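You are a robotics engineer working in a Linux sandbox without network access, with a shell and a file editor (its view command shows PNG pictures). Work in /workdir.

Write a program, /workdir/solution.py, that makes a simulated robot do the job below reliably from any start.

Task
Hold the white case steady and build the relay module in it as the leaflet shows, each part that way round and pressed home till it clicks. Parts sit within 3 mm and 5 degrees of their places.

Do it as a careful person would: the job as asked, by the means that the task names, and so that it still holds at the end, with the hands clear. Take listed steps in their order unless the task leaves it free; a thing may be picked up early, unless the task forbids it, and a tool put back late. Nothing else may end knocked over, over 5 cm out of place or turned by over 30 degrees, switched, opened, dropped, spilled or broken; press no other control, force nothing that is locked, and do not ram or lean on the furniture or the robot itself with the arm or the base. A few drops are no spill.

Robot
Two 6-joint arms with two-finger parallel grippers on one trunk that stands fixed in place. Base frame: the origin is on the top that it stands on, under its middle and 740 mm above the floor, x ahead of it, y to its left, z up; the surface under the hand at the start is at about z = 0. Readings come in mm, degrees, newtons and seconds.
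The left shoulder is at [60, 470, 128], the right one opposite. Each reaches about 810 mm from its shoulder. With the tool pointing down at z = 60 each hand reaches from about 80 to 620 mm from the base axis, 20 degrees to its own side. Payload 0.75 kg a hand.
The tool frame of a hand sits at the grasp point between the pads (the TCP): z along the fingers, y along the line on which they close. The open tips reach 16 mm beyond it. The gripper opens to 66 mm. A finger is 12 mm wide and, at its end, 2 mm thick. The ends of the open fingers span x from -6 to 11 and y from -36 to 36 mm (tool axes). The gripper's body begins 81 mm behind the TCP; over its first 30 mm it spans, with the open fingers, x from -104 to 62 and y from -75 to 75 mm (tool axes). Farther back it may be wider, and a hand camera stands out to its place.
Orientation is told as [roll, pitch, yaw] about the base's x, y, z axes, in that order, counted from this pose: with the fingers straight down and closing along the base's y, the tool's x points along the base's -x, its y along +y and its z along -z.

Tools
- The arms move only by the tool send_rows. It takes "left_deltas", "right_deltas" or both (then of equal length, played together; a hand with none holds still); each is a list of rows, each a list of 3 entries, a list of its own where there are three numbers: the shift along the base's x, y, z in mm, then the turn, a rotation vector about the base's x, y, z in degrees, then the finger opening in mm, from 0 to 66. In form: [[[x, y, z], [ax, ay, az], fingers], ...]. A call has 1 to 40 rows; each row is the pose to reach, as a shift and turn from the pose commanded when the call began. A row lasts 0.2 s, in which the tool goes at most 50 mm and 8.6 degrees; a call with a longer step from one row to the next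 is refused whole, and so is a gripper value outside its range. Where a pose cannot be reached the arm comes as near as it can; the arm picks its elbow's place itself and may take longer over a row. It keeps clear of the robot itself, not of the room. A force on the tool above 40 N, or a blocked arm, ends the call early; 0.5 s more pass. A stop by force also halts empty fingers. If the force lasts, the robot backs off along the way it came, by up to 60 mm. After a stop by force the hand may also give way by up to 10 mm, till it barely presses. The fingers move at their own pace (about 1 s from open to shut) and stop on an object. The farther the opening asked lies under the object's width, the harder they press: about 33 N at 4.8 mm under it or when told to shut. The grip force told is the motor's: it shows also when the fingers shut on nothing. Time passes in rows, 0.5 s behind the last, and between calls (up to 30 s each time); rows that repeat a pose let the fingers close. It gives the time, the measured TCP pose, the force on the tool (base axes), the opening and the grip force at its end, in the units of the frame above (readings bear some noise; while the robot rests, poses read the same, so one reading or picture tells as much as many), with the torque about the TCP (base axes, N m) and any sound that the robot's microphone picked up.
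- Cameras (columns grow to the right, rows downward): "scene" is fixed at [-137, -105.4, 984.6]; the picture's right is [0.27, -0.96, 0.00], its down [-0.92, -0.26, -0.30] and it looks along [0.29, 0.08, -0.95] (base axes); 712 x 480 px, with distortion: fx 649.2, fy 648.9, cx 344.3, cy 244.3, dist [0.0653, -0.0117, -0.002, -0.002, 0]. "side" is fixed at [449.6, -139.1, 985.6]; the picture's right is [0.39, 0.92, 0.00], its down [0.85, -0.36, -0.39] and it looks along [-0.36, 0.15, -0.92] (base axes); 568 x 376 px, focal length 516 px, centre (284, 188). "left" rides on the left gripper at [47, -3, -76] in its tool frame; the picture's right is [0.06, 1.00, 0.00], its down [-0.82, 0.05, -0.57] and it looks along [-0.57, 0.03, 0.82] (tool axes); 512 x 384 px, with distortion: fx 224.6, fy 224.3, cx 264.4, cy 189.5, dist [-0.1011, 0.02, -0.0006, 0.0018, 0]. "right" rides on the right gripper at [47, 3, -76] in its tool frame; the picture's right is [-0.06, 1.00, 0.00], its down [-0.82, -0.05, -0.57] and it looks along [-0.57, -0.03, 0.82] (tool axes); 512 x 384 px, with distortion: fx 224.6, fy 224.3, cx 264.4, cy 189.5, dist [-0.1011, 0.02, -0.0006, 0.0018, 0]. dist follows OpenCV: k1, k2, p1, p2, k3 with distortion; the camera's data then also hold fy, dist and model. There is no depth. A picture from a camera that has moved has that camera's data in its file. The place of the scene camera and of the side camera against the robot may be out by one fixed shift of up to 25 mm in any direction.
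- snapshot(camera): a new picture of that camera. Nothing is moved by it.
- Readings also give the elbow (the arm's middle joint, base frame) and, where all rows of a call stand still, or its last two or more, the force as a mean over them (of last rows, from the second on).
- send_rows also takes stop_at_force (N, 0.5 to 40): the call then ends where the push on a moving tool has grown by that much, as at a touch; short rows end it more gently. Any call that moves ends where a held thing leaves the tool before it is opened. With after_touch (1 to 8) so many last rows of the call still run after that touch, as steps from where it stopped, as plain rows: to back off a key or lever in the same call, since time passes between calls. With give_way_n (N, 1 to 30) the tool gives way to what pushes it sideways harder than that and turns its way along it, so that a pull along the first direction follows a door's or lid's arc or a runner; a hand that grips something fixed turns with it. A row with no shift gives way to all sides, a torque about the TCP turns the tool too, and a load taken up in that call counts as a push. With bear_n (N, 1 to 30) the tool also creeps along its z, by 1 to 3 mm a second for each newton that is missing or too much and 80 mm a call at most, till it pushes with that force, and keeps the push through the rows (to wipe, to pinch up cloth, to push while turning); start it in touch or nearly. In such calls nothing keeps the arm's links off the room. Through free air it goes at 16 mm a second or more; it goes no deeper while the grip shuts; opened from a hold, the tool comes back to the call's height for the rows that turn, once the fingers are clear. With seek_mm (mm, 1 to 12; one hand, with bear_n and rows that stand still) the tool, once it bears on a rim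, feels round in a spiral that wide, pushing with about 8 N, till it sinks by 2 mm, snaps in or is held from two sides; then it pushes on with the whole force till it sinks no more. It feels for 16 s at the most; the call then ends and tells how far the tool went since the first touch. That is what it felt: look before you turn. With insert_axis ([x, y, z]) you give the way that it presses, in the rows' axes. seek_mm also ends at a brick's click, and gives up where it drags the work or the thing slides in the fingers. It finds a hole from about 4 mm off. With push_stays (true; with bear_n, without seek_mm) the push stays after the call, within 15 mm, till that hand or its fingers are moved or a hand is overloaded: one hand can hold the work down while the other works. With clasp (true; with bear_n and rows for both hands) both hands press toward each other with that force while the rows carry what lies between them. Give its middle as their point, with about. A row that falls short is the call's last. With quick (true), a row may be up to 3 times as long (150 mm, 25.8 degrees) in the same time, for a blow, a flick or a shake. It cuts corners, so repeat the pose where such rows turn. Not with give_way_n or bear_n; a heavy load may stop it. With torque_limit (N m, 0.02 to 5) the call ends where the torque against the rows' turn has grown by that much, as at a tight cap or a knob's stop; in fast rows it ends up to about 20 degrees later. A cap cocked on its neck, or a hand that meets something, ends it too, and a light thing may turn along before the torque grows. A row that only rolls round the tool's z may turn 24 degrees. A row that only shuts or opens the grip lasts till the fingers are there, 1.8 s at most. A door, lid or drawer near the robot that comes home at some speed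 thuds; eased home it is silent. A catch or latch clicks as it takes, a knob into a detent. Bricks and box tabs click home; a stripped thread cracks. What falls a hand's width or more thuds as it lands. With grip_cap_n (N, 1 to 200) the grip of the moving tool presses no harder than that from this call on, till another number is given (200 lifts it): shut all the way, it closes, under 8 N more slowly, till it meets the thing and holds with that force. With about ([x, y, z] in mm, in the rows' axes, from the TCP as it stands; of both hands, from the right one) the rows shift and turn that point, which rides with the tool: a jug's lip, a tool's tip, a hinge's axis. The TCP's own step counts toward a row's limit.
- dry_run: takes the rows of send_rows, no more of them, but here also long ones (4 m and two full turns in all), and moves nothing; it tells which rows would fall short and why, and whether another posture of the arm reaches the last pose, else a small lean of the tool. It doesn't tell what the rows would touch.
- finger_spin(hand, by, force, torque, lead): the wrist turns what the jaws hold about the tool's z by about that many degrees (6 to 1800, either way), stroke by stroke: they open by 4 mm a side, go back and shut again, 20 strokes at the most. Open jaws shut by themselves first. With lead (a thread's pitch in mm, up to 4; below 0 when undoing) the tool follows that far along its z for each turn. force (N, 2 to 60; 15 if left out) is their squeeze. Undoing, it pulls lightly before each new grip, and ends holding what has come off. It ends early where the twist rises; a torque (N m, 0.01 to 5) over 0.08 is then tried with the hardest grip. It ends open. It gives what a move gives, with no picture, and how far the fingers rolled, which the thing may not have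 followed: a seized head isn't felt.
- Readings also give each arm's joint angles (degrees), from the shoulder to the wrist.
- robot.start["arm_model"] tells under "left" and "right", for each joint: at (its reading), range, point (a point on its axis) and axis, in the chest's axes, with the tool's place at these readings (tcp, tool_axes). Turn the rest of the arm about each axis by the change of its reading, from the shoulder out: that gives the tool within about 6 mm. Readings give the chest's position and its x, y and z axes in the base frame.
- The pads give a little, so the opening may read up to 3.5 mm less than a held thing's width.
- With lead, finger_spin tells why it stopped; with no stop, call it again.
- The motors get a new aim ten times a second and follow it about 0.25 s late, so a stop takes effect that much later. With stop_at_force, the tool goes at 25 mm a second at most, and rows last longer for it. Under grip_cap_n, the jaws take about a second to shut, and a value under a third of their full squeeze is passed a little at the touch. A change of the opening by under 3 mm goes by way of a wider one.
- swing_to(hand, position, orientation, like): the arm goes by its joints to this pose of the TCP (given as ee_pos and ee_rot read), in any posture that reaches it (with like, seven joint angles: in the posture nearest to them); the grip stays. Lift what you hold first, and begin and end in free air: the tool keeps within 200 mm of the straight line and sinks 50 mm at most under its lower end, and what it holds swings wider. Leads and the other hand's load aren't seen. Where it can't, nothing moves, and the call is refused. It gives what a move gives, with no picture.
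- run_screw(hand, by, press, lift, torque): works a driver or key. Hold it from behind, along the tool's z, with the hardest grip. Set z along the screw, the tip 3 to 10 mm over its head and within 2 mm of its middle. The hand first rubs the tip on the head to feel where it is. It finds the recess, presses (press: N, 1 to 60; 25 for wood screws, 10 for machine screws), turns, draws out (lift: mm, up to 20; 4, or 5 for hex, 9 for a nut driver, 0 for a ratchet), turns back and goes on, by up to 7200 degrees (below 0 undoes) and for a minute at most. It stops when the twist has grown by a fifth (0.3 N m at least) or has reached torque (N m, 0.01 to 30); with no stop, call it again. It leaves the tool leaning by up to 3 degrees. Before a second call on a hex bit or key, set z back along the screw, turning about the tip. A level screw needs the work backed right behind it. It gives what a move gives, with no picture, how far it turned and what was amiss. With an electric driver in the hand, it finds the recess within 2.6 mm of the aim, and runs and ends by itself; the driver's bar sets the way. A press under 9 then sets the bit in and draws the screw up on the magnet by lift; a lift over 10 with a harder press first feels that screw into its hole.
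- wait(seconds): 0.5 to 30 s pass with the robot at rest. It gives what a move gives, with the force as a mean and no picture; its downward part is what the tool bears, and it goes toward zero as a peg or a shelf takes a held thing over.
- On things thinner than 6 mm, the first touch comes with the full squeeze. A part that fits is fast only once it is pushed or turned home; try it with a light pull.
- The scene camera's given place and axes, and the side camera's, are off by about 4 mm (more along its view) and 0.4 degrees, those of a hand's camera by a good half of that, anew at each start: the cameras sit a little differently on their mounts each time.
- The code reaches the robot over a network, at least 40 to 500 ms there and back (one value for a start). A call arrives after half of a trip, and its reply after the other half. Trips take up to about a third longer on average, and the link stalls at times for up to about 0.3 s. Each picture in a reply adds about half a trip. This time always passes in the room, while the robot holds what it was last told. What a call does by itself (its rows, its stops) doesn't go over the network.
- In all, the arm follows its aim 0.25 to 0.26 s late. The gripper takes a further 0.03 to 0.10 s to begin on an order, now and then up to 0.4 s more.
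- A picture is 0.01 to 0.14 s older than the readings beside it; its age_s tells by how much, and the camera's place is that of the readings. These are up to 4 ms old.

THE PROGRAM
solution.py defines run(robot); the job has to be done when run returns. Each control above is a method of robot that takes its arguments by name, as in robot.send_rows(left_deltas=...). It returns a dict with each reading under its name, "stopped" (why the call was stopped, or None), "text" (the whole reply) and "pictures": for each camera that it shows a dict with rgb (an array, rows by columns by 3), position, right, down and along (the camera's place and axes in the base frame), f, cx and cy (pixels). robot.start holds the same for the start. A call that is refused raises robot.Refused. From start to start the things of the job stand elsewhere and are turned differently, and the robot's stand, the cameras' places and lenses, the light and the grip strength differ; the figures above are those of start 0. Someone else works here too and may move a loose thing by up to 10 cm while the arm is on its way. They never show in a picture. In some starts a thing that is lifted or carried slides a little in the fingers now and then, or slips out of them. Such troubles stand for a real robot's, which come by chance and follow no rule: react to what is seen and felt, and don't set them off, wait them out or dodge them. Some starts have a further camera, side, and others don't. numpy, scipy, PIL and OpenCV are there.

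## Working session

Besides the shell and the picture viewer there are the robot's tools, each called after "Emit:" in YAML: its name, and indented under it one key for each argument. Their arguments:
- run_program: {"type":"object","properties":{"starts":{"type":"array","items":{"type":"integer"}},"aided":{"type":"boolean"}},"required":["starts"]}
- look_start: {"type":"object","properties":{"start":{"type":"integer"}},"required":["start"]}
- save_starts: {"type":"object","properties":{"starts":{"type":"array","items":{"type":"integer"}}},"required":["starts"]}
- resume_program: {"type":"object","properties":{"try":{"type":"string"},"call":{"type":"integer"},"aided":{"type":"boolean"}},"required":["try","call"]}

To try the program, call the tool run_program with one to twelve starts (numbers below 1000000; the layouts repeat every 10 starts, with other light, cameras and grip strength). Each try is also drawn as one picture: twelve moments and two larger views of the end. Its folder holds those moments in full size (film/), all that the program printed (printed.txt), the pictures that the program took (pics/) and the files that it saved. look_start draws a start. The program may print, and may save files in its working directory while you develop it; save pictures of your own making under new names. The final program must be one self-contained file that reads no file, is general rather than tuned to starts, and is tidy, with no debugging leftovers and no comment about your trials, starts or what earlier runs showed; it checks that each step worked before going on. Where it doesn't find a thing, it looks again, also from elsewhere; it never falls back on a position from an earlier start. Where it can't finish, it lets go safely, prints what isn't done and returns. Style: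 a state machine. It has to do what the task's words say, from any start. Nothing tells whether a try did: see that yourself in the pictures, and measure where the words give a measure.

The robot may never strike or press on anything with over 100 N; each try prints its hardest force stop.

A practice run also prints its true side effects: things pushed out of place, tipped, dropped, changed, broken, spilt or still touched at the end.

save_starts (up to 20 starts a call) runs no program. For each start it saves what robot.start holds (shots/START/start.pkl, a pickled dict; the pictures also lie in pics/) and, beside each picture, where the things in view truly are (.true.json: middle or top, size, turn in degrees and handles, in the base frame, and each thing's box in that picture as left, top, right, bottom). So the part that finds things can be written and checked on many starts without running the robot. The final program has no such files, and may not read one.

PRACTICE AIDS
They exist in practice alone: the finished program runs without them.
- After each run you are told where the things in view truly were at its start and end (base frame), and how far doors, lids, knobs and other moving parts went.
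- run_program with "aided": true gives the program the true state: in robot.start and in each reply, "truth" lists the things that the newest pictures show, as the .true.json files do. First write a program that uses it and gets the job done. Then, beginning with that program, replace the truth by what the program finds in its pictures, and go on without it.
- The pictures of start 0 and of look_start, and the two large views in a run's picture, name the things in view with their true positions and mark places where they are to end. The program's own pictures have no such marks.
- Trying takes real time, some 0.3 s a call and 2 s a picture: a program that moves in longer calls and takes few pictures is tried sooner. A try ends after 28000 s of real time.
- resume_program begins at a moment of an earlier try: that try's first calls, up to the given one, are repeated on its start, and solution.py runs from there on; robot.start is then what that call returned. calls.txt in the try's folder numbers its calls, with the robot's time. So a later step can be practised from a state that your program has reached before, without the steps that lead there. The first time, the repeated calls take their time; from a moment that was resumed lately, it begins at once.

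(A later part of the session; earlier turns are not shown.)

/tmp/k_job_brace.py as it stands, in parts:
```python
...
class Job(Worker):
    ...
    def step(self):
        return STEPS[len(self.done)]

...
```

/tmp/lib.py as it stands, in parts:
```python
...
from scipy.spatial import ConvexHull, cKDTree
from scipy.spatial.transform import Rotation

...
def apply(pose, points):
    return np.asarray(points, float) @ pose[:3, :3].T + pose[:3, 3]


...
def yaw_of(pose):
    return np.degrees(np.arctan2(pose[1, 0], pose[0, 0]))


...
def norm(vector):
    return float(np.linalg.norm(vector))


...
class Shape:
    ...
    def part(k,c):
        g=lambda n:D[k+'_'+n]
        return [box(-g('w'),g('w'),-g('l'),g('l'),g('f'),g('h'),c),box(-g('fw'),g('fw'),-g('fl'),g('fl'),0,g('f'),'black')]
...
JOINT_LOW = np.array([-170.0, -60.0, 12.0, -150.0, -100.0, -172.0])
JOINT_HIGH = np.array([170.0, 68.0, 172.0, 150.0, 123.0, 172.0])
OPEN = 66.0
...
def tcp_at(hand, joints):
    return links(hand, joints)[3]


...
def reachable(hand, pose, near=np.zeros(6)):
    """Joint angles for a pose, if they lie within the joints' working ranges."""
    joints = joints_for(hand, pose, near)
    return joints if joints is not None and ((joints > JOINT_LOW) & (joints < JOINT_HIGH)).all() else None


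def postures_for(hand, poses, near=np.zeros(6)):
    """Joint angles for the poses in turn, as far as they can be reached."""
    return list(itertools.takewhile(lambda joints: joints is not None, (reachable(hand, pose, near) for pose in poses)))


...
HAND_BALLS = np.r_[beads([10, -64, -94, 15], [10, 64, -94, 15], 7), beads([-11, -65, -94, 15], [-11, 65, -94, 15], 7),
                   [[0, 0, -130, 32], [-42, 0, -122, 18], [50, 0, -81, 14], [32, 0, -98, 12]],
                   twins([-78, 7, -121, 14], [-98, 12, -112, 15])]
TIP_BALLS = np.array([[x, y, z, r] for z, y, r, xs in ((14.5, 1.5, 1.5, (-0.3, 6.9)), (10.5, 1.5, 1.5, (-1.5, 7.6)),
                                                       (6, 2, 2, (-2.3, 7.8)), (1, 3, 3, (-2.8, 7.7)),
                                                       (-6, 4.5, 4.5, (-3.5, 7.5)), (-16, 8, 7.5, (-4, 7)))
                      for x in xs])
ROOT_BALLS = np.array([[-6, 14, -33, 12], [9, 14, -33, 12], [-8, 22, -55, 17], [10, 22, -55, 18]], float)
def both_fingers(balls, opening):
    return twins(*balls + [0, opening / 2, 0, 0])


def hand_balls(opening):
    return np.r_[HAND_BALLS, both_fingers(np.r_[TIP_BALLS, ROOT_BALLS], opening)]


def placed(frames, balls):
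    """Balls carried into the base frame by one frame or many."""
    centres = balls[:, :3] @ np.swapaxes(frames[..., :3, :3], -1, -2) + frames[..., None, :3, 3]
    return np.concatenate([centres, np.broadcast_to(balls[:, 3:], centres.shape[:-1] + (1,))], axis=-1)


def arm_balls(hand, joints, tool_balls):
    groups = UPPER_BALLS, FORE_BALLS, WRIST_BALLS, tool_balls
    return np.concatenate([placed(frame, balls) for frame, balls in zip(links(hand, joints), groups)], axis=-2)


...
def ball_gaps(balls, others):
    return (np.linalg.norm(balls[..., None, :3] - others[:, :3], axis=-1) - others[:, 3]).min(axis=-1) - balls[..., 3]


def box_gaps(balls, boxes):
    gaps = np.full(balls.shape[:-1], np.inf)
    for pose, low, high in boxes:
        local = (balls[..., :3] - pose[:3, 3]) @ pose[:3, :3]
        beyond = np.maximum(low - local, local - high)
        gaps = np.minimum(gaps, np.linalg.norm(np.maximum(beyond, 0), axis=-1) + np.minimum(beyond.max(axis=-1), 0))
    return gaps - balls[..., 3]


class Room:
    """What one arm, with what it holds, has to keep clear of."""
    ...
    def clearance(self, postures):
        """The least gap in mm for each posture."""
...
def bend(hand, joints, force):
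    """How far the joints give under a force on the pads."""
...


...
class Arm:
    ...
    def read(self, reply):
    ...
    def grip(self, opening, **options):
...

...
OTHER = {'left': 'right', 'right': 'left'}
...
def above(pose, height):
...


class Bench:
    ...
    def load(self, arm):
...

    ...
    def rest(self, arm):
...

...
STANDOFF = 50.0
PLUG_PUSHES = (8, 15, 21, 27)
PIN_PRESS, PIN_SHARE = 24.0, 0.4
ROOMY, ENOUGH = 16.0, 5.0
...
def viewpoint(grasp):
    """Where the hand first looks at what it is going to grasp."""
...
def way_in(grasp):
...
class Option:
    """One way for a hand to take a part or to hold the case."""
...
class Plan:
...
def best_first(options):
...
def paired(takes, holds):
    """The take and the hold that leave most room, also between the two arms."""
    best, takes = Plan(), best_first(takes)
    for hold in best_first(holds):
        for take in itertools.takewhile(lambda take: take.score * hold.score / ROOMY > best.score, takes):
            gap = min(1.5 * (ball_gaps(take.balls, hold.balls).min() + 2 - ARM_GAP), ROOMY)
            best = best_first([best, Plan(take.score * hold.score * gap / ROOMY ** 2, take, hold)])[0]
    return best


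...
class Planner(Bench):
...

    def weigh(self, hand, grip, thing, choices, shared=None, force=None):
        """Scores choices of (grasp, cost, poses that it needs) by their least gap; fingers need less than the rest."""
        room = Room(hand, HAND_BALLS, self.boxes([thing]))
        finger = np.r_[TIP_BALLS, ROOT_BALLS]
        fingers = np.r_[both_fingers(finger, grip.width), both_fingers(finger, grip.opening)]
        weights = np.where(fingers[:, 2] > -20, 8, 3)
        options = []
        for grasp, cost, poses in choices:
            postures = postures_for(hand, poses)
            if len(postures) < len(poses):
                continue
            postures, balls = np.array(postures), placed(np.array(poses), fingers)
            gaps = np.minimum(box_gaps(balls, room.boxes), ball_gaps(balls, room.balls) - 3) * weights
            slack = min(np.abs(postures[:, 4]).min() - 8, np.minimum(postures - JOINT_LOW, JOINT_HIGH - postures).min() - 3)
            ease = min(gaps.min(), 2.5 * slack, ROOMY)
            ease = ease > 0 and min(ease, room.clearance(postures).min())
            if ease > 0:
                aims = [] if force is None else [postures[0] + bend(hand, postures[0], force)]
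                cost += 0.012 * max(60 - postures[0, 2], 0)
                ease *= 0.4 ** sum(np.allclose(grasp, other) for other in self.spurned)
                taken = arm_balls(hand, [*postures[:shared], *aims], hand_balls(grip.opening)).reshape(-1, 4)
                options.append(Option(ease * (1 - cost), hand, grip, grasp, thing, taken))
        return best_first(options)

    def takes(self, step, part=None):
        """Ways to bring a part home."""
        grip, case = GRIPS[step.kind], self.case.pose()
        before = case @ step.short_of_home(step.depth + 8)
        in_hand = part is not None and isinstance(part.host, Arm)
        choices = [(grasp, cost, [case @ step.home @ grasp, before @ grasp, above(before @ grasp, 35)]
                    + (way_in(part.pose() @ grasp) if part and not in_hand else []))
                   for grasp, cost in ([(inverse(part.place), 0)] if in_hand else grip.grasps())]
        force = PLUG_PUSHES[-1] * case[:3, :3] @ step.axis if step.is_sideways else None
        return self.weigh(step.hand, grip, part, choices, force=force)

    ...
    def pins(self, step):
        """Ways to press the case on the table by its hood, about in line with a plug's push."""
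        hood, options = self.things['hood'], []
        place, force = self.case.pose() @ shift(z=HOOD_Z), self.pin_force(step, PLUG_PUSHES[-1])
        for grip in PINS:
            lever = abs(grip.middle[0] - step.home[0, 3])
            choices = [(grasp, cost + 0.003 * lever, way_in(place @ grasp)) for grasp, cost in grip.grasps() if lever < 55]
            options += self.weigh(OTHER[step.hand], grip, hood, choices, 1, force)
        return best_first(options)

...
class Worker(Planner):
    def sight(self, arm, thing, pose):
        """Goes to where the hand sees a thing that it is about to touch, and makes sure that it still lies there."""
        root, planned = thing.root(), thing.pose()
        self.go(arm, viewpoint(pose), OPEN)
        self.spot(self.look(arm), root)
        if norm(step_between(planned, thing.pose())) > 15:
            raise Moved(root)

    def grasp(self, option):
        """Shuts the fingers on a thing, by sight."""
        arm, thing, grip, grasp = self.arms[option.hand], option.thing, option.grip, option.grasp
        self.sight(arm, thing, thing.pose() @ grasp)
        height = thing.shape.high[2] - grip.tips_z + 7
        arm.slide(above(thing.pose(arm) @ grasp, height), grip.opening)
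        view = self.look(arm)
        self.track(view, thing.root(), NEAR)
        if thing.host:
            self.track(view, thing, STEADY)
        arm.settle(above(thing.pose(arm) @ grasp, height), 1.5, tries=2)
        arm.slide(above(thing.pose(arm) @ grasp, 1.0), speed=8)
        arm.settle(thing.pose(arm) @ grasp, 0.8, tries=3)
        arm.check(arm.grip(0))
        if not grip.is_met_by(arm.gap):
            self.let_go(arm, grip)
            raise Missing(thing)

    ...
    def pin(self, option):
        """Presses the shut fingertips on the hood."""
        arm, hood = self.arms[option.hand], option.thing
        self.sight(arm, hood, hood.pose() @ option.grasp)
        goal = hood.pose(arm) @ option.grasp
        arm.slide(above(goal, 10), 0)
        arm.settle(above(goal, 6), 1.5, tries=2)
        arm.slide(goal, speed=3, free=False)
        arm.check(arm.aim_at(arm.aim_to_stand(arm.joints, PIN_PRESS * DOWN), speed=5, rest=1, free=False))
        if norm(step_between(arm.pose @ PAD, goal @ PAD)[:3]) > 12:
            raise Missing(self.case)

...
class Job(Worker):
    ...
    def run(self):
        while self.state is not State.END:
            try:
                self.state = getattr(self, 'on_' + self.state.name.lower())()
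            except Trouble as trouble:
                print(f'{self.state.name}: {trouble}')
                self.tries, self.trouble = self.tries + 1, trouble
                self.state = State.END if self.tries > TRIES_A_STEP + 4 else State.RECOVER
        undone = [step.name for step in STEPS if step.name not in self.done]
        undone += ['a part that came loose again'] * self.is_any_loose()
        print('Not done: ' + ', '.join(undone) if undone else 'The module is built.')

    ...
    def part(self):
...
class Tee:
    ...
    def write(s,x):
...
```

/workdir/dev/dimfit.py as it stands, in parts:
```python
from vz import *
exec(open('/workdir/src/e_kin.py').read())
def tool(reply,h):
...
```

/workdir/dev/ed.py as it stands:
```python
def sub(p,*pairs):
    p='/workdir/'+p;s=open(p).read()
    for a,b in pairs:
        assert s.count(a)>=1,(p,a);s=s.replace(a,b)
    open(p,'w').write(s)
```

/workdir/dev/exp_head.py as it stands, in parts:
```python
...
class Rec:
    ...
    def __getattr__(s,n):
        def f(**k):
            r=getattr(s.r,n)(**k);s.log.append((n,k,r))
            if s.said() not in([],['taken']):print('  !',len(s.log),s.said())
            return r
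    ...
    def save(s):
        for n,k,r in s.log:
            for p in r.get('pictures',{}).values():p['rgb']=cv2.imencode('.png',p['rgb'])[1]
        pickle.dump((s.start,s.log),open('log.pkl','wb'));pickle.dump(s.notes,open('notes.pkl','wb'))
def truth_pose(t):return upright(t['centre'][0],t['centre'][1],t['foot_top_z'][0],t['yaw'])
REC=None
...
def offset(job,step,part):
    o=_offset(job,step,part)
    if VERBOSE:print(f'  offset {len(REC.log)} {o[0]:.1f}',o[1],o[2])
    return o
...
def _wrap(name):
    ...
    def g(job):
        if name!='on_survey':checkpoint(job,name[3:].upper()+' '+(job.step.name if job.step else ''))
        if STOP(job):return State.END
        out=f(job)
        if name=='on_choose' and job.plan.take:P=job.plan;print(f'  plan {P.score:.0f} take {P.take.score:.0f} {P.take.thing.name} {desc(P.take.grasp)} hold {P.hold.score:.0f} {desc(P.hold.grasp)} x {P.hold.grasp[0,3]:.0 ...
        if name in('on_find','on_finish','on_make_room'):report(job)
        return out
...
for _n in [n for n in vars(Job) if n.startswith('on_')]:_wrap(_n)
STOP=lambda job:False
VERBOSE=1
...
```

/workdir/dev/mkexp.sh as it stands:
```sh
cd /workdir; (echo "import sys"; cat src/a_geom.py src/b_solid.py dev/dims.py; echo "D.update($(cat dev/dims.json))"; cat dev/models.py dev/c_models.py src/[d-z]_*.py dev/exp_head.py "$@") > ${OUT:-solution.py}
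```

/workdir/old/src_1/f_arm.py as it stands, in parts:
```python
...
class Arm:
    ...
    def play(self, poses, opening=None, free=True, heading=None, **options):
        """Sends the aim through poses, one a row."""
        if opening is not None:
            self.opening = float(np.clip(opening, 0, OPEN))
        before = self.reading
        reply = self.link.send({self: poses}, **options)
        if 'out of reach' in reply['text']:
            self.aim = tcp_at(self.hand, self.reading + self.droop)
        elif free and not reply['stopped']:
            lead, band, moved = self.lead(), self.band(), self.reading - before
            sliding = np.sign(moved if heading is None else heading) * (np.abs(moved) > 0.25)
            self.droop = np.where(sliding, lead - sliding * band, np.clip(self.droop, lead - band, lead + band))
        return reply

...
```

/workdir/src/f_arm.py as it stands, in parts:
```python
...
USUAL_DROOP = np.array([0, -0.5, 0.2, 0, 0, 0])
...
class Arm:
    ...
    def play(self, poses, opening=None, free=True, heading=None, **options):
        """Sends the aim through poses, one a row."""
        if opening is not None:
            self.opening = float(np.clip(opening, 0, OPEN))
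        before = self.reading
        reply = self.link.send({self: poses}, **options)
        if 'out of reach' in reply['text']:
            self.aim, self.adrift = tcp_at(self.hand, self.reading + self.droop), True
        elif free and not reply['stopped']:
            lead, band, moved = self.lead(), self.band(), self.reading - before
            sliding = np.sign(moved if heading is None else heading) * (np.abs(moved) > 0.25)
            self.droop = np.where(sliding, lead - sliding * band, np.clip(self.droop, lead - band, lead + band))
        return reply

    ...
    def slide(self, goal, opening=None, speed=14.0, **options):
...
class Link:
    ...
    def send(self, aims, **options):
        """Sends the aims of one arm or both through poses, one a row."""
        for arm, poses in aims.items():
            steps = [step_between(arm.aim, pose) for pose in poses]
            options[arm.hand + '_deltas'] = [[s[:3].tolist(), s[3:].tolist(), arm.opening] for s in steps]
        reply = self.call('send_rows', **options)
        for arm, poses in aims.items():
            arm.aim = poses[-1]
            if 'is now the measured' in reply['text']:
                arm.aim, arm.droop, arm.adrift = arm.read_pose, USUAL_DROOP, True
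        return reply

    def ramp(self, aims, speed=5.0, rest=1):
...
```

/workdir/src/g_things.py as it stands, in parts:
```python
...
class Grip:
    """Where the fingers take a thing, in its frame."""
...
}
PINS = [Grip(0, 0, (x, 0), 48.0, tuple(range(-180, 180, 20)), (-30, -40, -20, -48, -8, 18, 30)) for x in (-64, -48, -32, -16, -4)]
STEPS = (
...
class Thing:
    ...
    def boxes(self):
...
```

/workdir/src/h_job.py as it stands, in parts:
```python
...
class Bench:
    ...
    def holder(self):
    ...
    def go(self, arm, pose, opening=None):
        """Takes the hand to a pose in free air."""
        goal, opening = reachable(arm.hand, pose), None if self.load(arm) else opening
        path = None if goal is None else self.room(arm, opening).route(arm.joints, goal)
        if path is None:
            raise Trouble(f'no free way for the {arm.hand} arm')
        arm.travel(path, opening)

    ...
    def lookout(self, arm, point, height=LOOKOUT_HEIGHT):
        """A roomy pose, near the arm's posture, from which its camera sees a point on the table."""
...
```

```bash
cd /workdir/dev; python - <<'E'
import pickle,glob
for d in sorted(glob.glob('/workdir/runs/0*')):
    try:s,l=pickle.load(open(d+'/log.pkl','rb'))
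    except Exception:continue
    n=0
    for i,(c,k,r) in enumerate(l):
        if 'out of reach' in r['text'] and c=='send_rows' and n<1 and d[-11:-8] in('027','029','034','033'):
            n+=1;print(d,i,[x for x in r['text'].split('\n') if not x.startswith(('left_','right_','t:','chest'))])
E
cat > p.py <<'E'
from ed import sub
sub('src/a_geom.py',("from scipy.spatial.transform","from scipy.spatial.distance import cdist\nfrom scipy.spatial.transform"))
sub('src/e_kin.py',
("    return (np.linalg.norm(balls[..., None, :3] - others[:, :3], axis=-1) - others[:, 3]).min(axis=-1) - balls[..., 3]\n",
"""    nearest = (cdist(balls[..., :3].reshape(-1, 3), others[:, :3]) - others[:, 3]).min(axis=1, initial=np.inf)
    return nearest.reshape(balls.shape[:-1]) - balls[..., 3]
"""),
("""    gaps = np.full(balls.shape[:-1], np.inf)
    for pose, low, high in boxes:
        local = (balls[..., :3] - pose[:3, 3]) @ pose[:3, :3]
        beyond = np.maximum(low - local, local - high)
        gaps = np.minimum(gaps, np.linalg.norm(np.maximum(beyond, 0), axis=-1) + np.minimum(beyond.max(axis=-1), 0))
    return gaps - balls[..., 3]
""","""    centres, gaps = balls[..., :3].reshape(-1, 3).T.copy(), np.inf
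    for pose, low, high in boxes:
        local = pose[:3, :3].T @ (centres - apply(pose, (low + high) / 2)[:, None])
        beyond = np.abs(local) - (high - low)[:, None] / 2
        gaps = np.minimum(gaps, np.sqrt((np.maximum(beyond, 0) ** 2).sum(axis=0)) + np.minimum(beyond.max(axis=0), 0))
    return (gaps - balls[..., 3].ravel()).reshape(balls.shape[:-1])
"""))
sub('src/g_things.py',
("PINS = [Grip(0, 0, (x, 0), 48.0, tuple(range(-180, 180, 20)), (-30, -40, -20, -48, -8, 18, 30)) for x in (-64, -48, -32, -16, -4)]",
"PINS = [Grip(0, 0, (x, y), 48.0, tuple(range(-180, 180, 30)), (-32, -45, 32, 45, -56, 56))\n        for x in (-68, -45, -25, -5) for y in (-17, 17)]"))
s=open('../src/i_plan.py').read()
a=s.index('    def weigh');b=s.index('    def takes')
s=s[:a]+'''    def weigh(self, hand, grip, thing, choices, shared=None, force=None):
        """Scores choices of (grasp, cost, poses that it needs) by their least gap; fingers need less than the rest.

        The first so many poses are shared with the other arm; a force is made in the first one.
        """
        solved = [(*choice, postures) for choice in choices if len(postures := postures_for(hand, choice[2])) == len(choice[2])]
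        if not solved:
            return []
        grasps, costs, poses, postures = map(np.array, zip(*solved))
        room, finger = Room(hand, HAND_BALLS, self.boxes([thing])), np.r_[TIP_BALLS, ROOT_BALLS]
        fingers = np.r_[both_fingers(finger, grip.width), both_fingers(finger, grip.opening)]
        balls, weights = placed(poses, fingers), np.where(fingers[:, 2] > -20, 8, 3)
        gaps = np.minimum(box_gaps(balls, room.boxes), ball_gaps(balls, room.balls) - 3) * weights
        slack = np.minimum(np.abs(postures[..., 4]) - 8, np.minimum(postures - JOINT_LOW, JOINT_HIGH - postures).min(axis=2) - 3)
        clear = room.clearance(postures.reshape(-1, 6)).reshape(slack.shape)
        scores = np.min([gaps.min(axis=2), 2.5 * slack, clear], axis=(0, 2)).clip(0, ROOMY)
        scores *= 1 - costs - 0.012 * np.maximum(60 - postures[:, 0, 2], 0)
        options = []
        for score, grasp, joints in zip(scores, grasps, postures):
            if score > 0:
                aims = [] if force is None else [joints[0] + bend(hand, joints[0], force)]
                taken = arm_balls(hand, [*joints[:shared], *aims], hand_balls(grip.opening)).reshape(-1, 4)
                taken = taken[np.linalg.norm(taken[:, :2] - self.case.pose()[:2, 3], axis=1) < 280]
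                score *= 0.4 ** sum(np.allclose(grasp, other) for other in self.spurned)
                options.append(Option(score, hand, grip, grasp, thing, taken))
        return best_first(options)

'''+s[b:]
open('../src/i_plan.py','w').write(s)
sub('src/i_plan.py',
("PLUG_PUSHES = (8, 15, 21, 27)","PLUG_PUSHES = (7, 12, 16, 21)"),
("PLUG_PUSHES[-1]","PLUG_PUSHES[-2]"),
("""            choices = [(grasp, cost + 0.003 * lever, way_in(place @ grasp)) for grasp, cost in grip.grasps() if lever < 55]
            options += self.weigh(OTHER[step.hand], grip, hood, choices, 1, force)
""","""            if lever < 65 and grip.middle[1] * step.axis[1] > 0:
                choices = [(grasp, cost + 0.004 * lever, [place @ grasp, above(place @ grasp, STANDOFF)])
                           for grasp, cost in grip.grasps()]
                options += self.weigh(OTHER[step.hand], grip, hood, choices, 1, force)
"""),
("best, takes = Plan(), best_first(takes)\n","best, takes = Plan(), best_first(takes)[:24]\n"))
E
python p.py; cd ..; OUT=/tmp/lib.py sh dev/mkexp.sh; cd dev; (timeout 500 python plan_test.py "range(5)" >/tmp/a.txt 2>&1 & timeout 500 python plan_test.py "range(5,10)" >/tmp/b.txt 2>&1; wait); cat /tmp/a.txt /tmp/b.txt
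```

```text
/workdir/runs/027_start22 521 ['left hand out of reach, approached as far as the arm can: row 4 (row 4: the arm would meet the other arm; short by 5.0 mm and 0.0 degrees)', "left joints allow a turn about the tool's z of: [140.0, -40.0]", 'stops so far: 1']
/workdir/runs/027_start28 420 ['right hand out of reach, approached as far as the arm can: row 13 (row 13: the arm would meet the other arm; short by 10.0 mm and 1.0 degrees)', "right joints allow a turn about the tool's z of: [100.0, 0.0]"]
0 boa 12H ora 13H blu 13 blu 16 ora 16 con 16 fus 16 rad 16 hoo 14H dis 16H fro 9[y90p-0 y-30p-56 x-68 e68]H fro 13[y-90p-0 y-90p-45 x-5 e90]H ROOM[ 11. -19.  10.] right 15 bac 9[y-90p-0 y-90p45 x-5 e46]H bac 11[y90p-0 y30p-45 x-25 e69]H 6s
1 boa 13H ora 13H blu 13 blu 13 ora 14 con 14 fus 14 rad 14 hoo 13H dis 16H ROOM[ 35. -20.   0.] right 15 ROOM[40.  0.  0.] left 16 fro 9[y-90p8 y-90p-56 x-25 e65]H ROOM[ 35. -20.  10.] right 15 fro 12[y90p-0 y-30p-45 x-25 e97]H bac 10[y90p-18 y30p-56 x-68 e55]H bac 12[y-90p-0 y30p-45 x-25 e88]H 38s
2 boa 13H ora 13H blu 13 blu 14 ora 14 con 14 fus 14 rad 14 hoo 14H dis 16H fro 13[y-90p-6 y-60p-56 x-45 e73]H fro 13[y-90p-0 y-90p-45 x-5 e94]H bac 7[y-90p-0 y-90p45 x-5 e44]H bac 12[y-90p-0 y30p-45 x-25 e66]H 2s
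3 ROOM[  0.   0. -10.] left 16 boa 13H ora 13H blu 13 blu 14 ora 14 con 14 fus 14 rad 14 hoo 14H dis 16H fro 5[y90p-30 y-60p-56 x-68 e40]H fro 11[y-90p-0 y-60p-45 x-25 e82]H bac 7[y90p-24 y-150p56 x-45 e57]H bac 11[y-90p-0 y60p-45 x-25 e85]H 2s
4 boa 15H ora 13H blu 13 blu 16 ora 16 con 16 fus 16 rad 16 hoo 16H dis 16H ROOM[ 35. -20.   0.] right 15 fro 14[y-90p-0 y120p45 x-45 e83]H fro 13[y-90p-0 y-90p-45 x-5 e98]H bac 11[y-90p-0 y-90p45 x-5 e51]H RELAY[  40. -130. -114.] 12 bac 12[y90p-0 y30p-45 x-25 e72]H 21s
5 boa 12H ora 13H blu 13 blu 14 ora 14 con 14 fus 14 rad 14 hoo 15H dis 16H ROOM[ 35. -20.   0.] left 16 RELAY[  90. -130.   10.] 15 RELAY[  90. -130.   10.] 14 fro 2[y90p-24 y0p-56 x-68 e59]H fro 11[y90p-0 y-30p-45 x-25 e91]H bac 10[y90p-18 y60p-56 x-68 e69]H bac 13[y-90p-0 y60p-45 x-5 e93]H 40s
6 boa 12H ora 11H blu 12 blu 12 ora 12 con 13 fus 13 rad 13 hoo 15H dis 16H fro 12[y90p-6 y150p45 x-68 e73]H fro 13[y-90p-0 y-90p-45 x-5 e90]H ROOM[ 11. -19.  10.] right 16 bac 11[y-90p-0 y-90p45 x-5 e47]H bac 12[y-90p-0 y30p-45 x-25 e68]H 6s
7 ROOM[  0.   0. -10.] left 16 boa 14H ora 13H blu 13 blu 13 ora 14 con 14 fus 14 rad 14 hoo 16H dis 16H ROOM[  0. -40. -10.] right 16 fro 6[y-90p8 y-60p-56 x-45 e55]H fro 11[y90p-6 y-30p-45 x-25 e83]H bac 12[y90p-18 y-150p56 x-45 e66]H RELAY[  90. -130.  -37.] 12 bac 13[y-90p-0 y60p-45 x-5 e90]H 16s
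8 boa 12H ora 12H blu 13 blu 13 ora 13 con 14 fus 15 rad 15 hoo 15H dis 16H fro 7[y90p-6 y-30p-56 x-68 e75]H fro 12[y90p-0 y-30p-45 x-25 e96]H bac 11[y-90p16 y90p-45 x-45 e57]H bac 13[y-90p-0 y60p-45 x-5 e88]H 2s
9 boa 14H ora 12H blu 13 blu 13 ora 14 con 15 fus 15 rad 15 hoo 16H dis 16H fro 7[y-90p8 y-60p-56 x-45 e39]H ROOM[ 0.  0. 10.] left 16 fro 10[y90p-0 y-60p-56 x-25 e80]H bac 12[y90p-30 y-120p45 x-45 e62]H bac 12[y-90p-0 y60p-45 x-5 e86]H 4s
```

```bash
cd /workdir/dev; cat > p.py <<'E'
from ed import sub
sub('src/j_work.py',
('''        """Goes to where the hand sees a thing that it is about to touch, and makes sure that it still lies there."""
        root, planned = thing.root(), thing.pose()
        self.go(arm, viewpoint(pose), OPEN)
''','''        """Looks from a pose at a thing that the hand is about to touch, and makes sure that it still lies there."""
        root, planned = thing.root(), thing.pose()
        self.go(arm, pose, OPEN)
'''),
("self.sight(arm, thing, thing.pose() @ grasp)","self.sight(arm, thing, viewpoint(thing.pose() @ grasp))"),
('''        self.sight(arm, hood, hood.pose() @ option.grasp)
        goal = hood.pose(arm) @ option.grasp
        arm.slide(above(goal, 10), 0)
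''','''        self.sight(arm, hood, self.lookout(arm, hood.pose()[:2, 3]))
        goal = hood.pose() @ option.grasp
        arm.grip(0)
        self.go(arm, above(goal, 25))
        arm.slide(above(goal, 8))
'''))
sub('src/h_job.py',
("goal, opening = reachable(arm.hand, pose), None if self.load(arm) else opening","goal, opening = None if pose is None else reachable(arm.hand, pose), None if self.load(arm) else opening"))
sub('src/f_arm.py',
('''                arm.aim, arm.droop, arm.adrift = arm.read_pose, USUAL_DROOP, True
''','''                arm.aim, arm.droop, arm.adrift = arm.read_pose, USUAL_DROOP, True
            arm.adrift |= 'out of reach' in reply['text']
'''),
("self.aim, self.adrift = tcp_at(self.hand, self.reading + self.droop), True","self.aim = tcp_at(self.hand, self.reading + self.droop)"))
sub('dev/exp_head.py',
("s.log.append((n,k,r))","s.log.append((n,k,{**r,'pictures':{c:{**p,'rgb':cv2.imencode('.png',p['rgb'])[1]} for c,p in r.get('pictures',{}).items()}}))"),
('''        for n,k,r in s.log:
            for p in r.get('pictures',{}).values():p['rgb']=cv2.imencode('.png',p['rgb'])[1]
''',''),
("print(f'  offset {len(REC.log)} {o[0]:.1f}',o[1],o[2])","a=part.host;print(f'  offset {len(REC.log)} {o[0]:.1f}',o[1],o[2],'F',a.force,'case',job.case.pose(a)[:3,3],f'{yaw_of(job.case.pose(a)):.1f}',job.holder.force if job.hold else '')"),
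("x {P.hold.grasp[0,3]:.0f}')","x {P.hold.grip.middle}')"),
("print(f'{self.state.name}: {trouble}')","") if False else ("STOP=lambda job:False","STOP=lambda job:False"))
E
python p.py; cd ..; sh dev/mkexp.sh; OUT=/tmp/lib.py sh dev/mkexp.sh; python -c "import solution"
```

```text
(no output)
```

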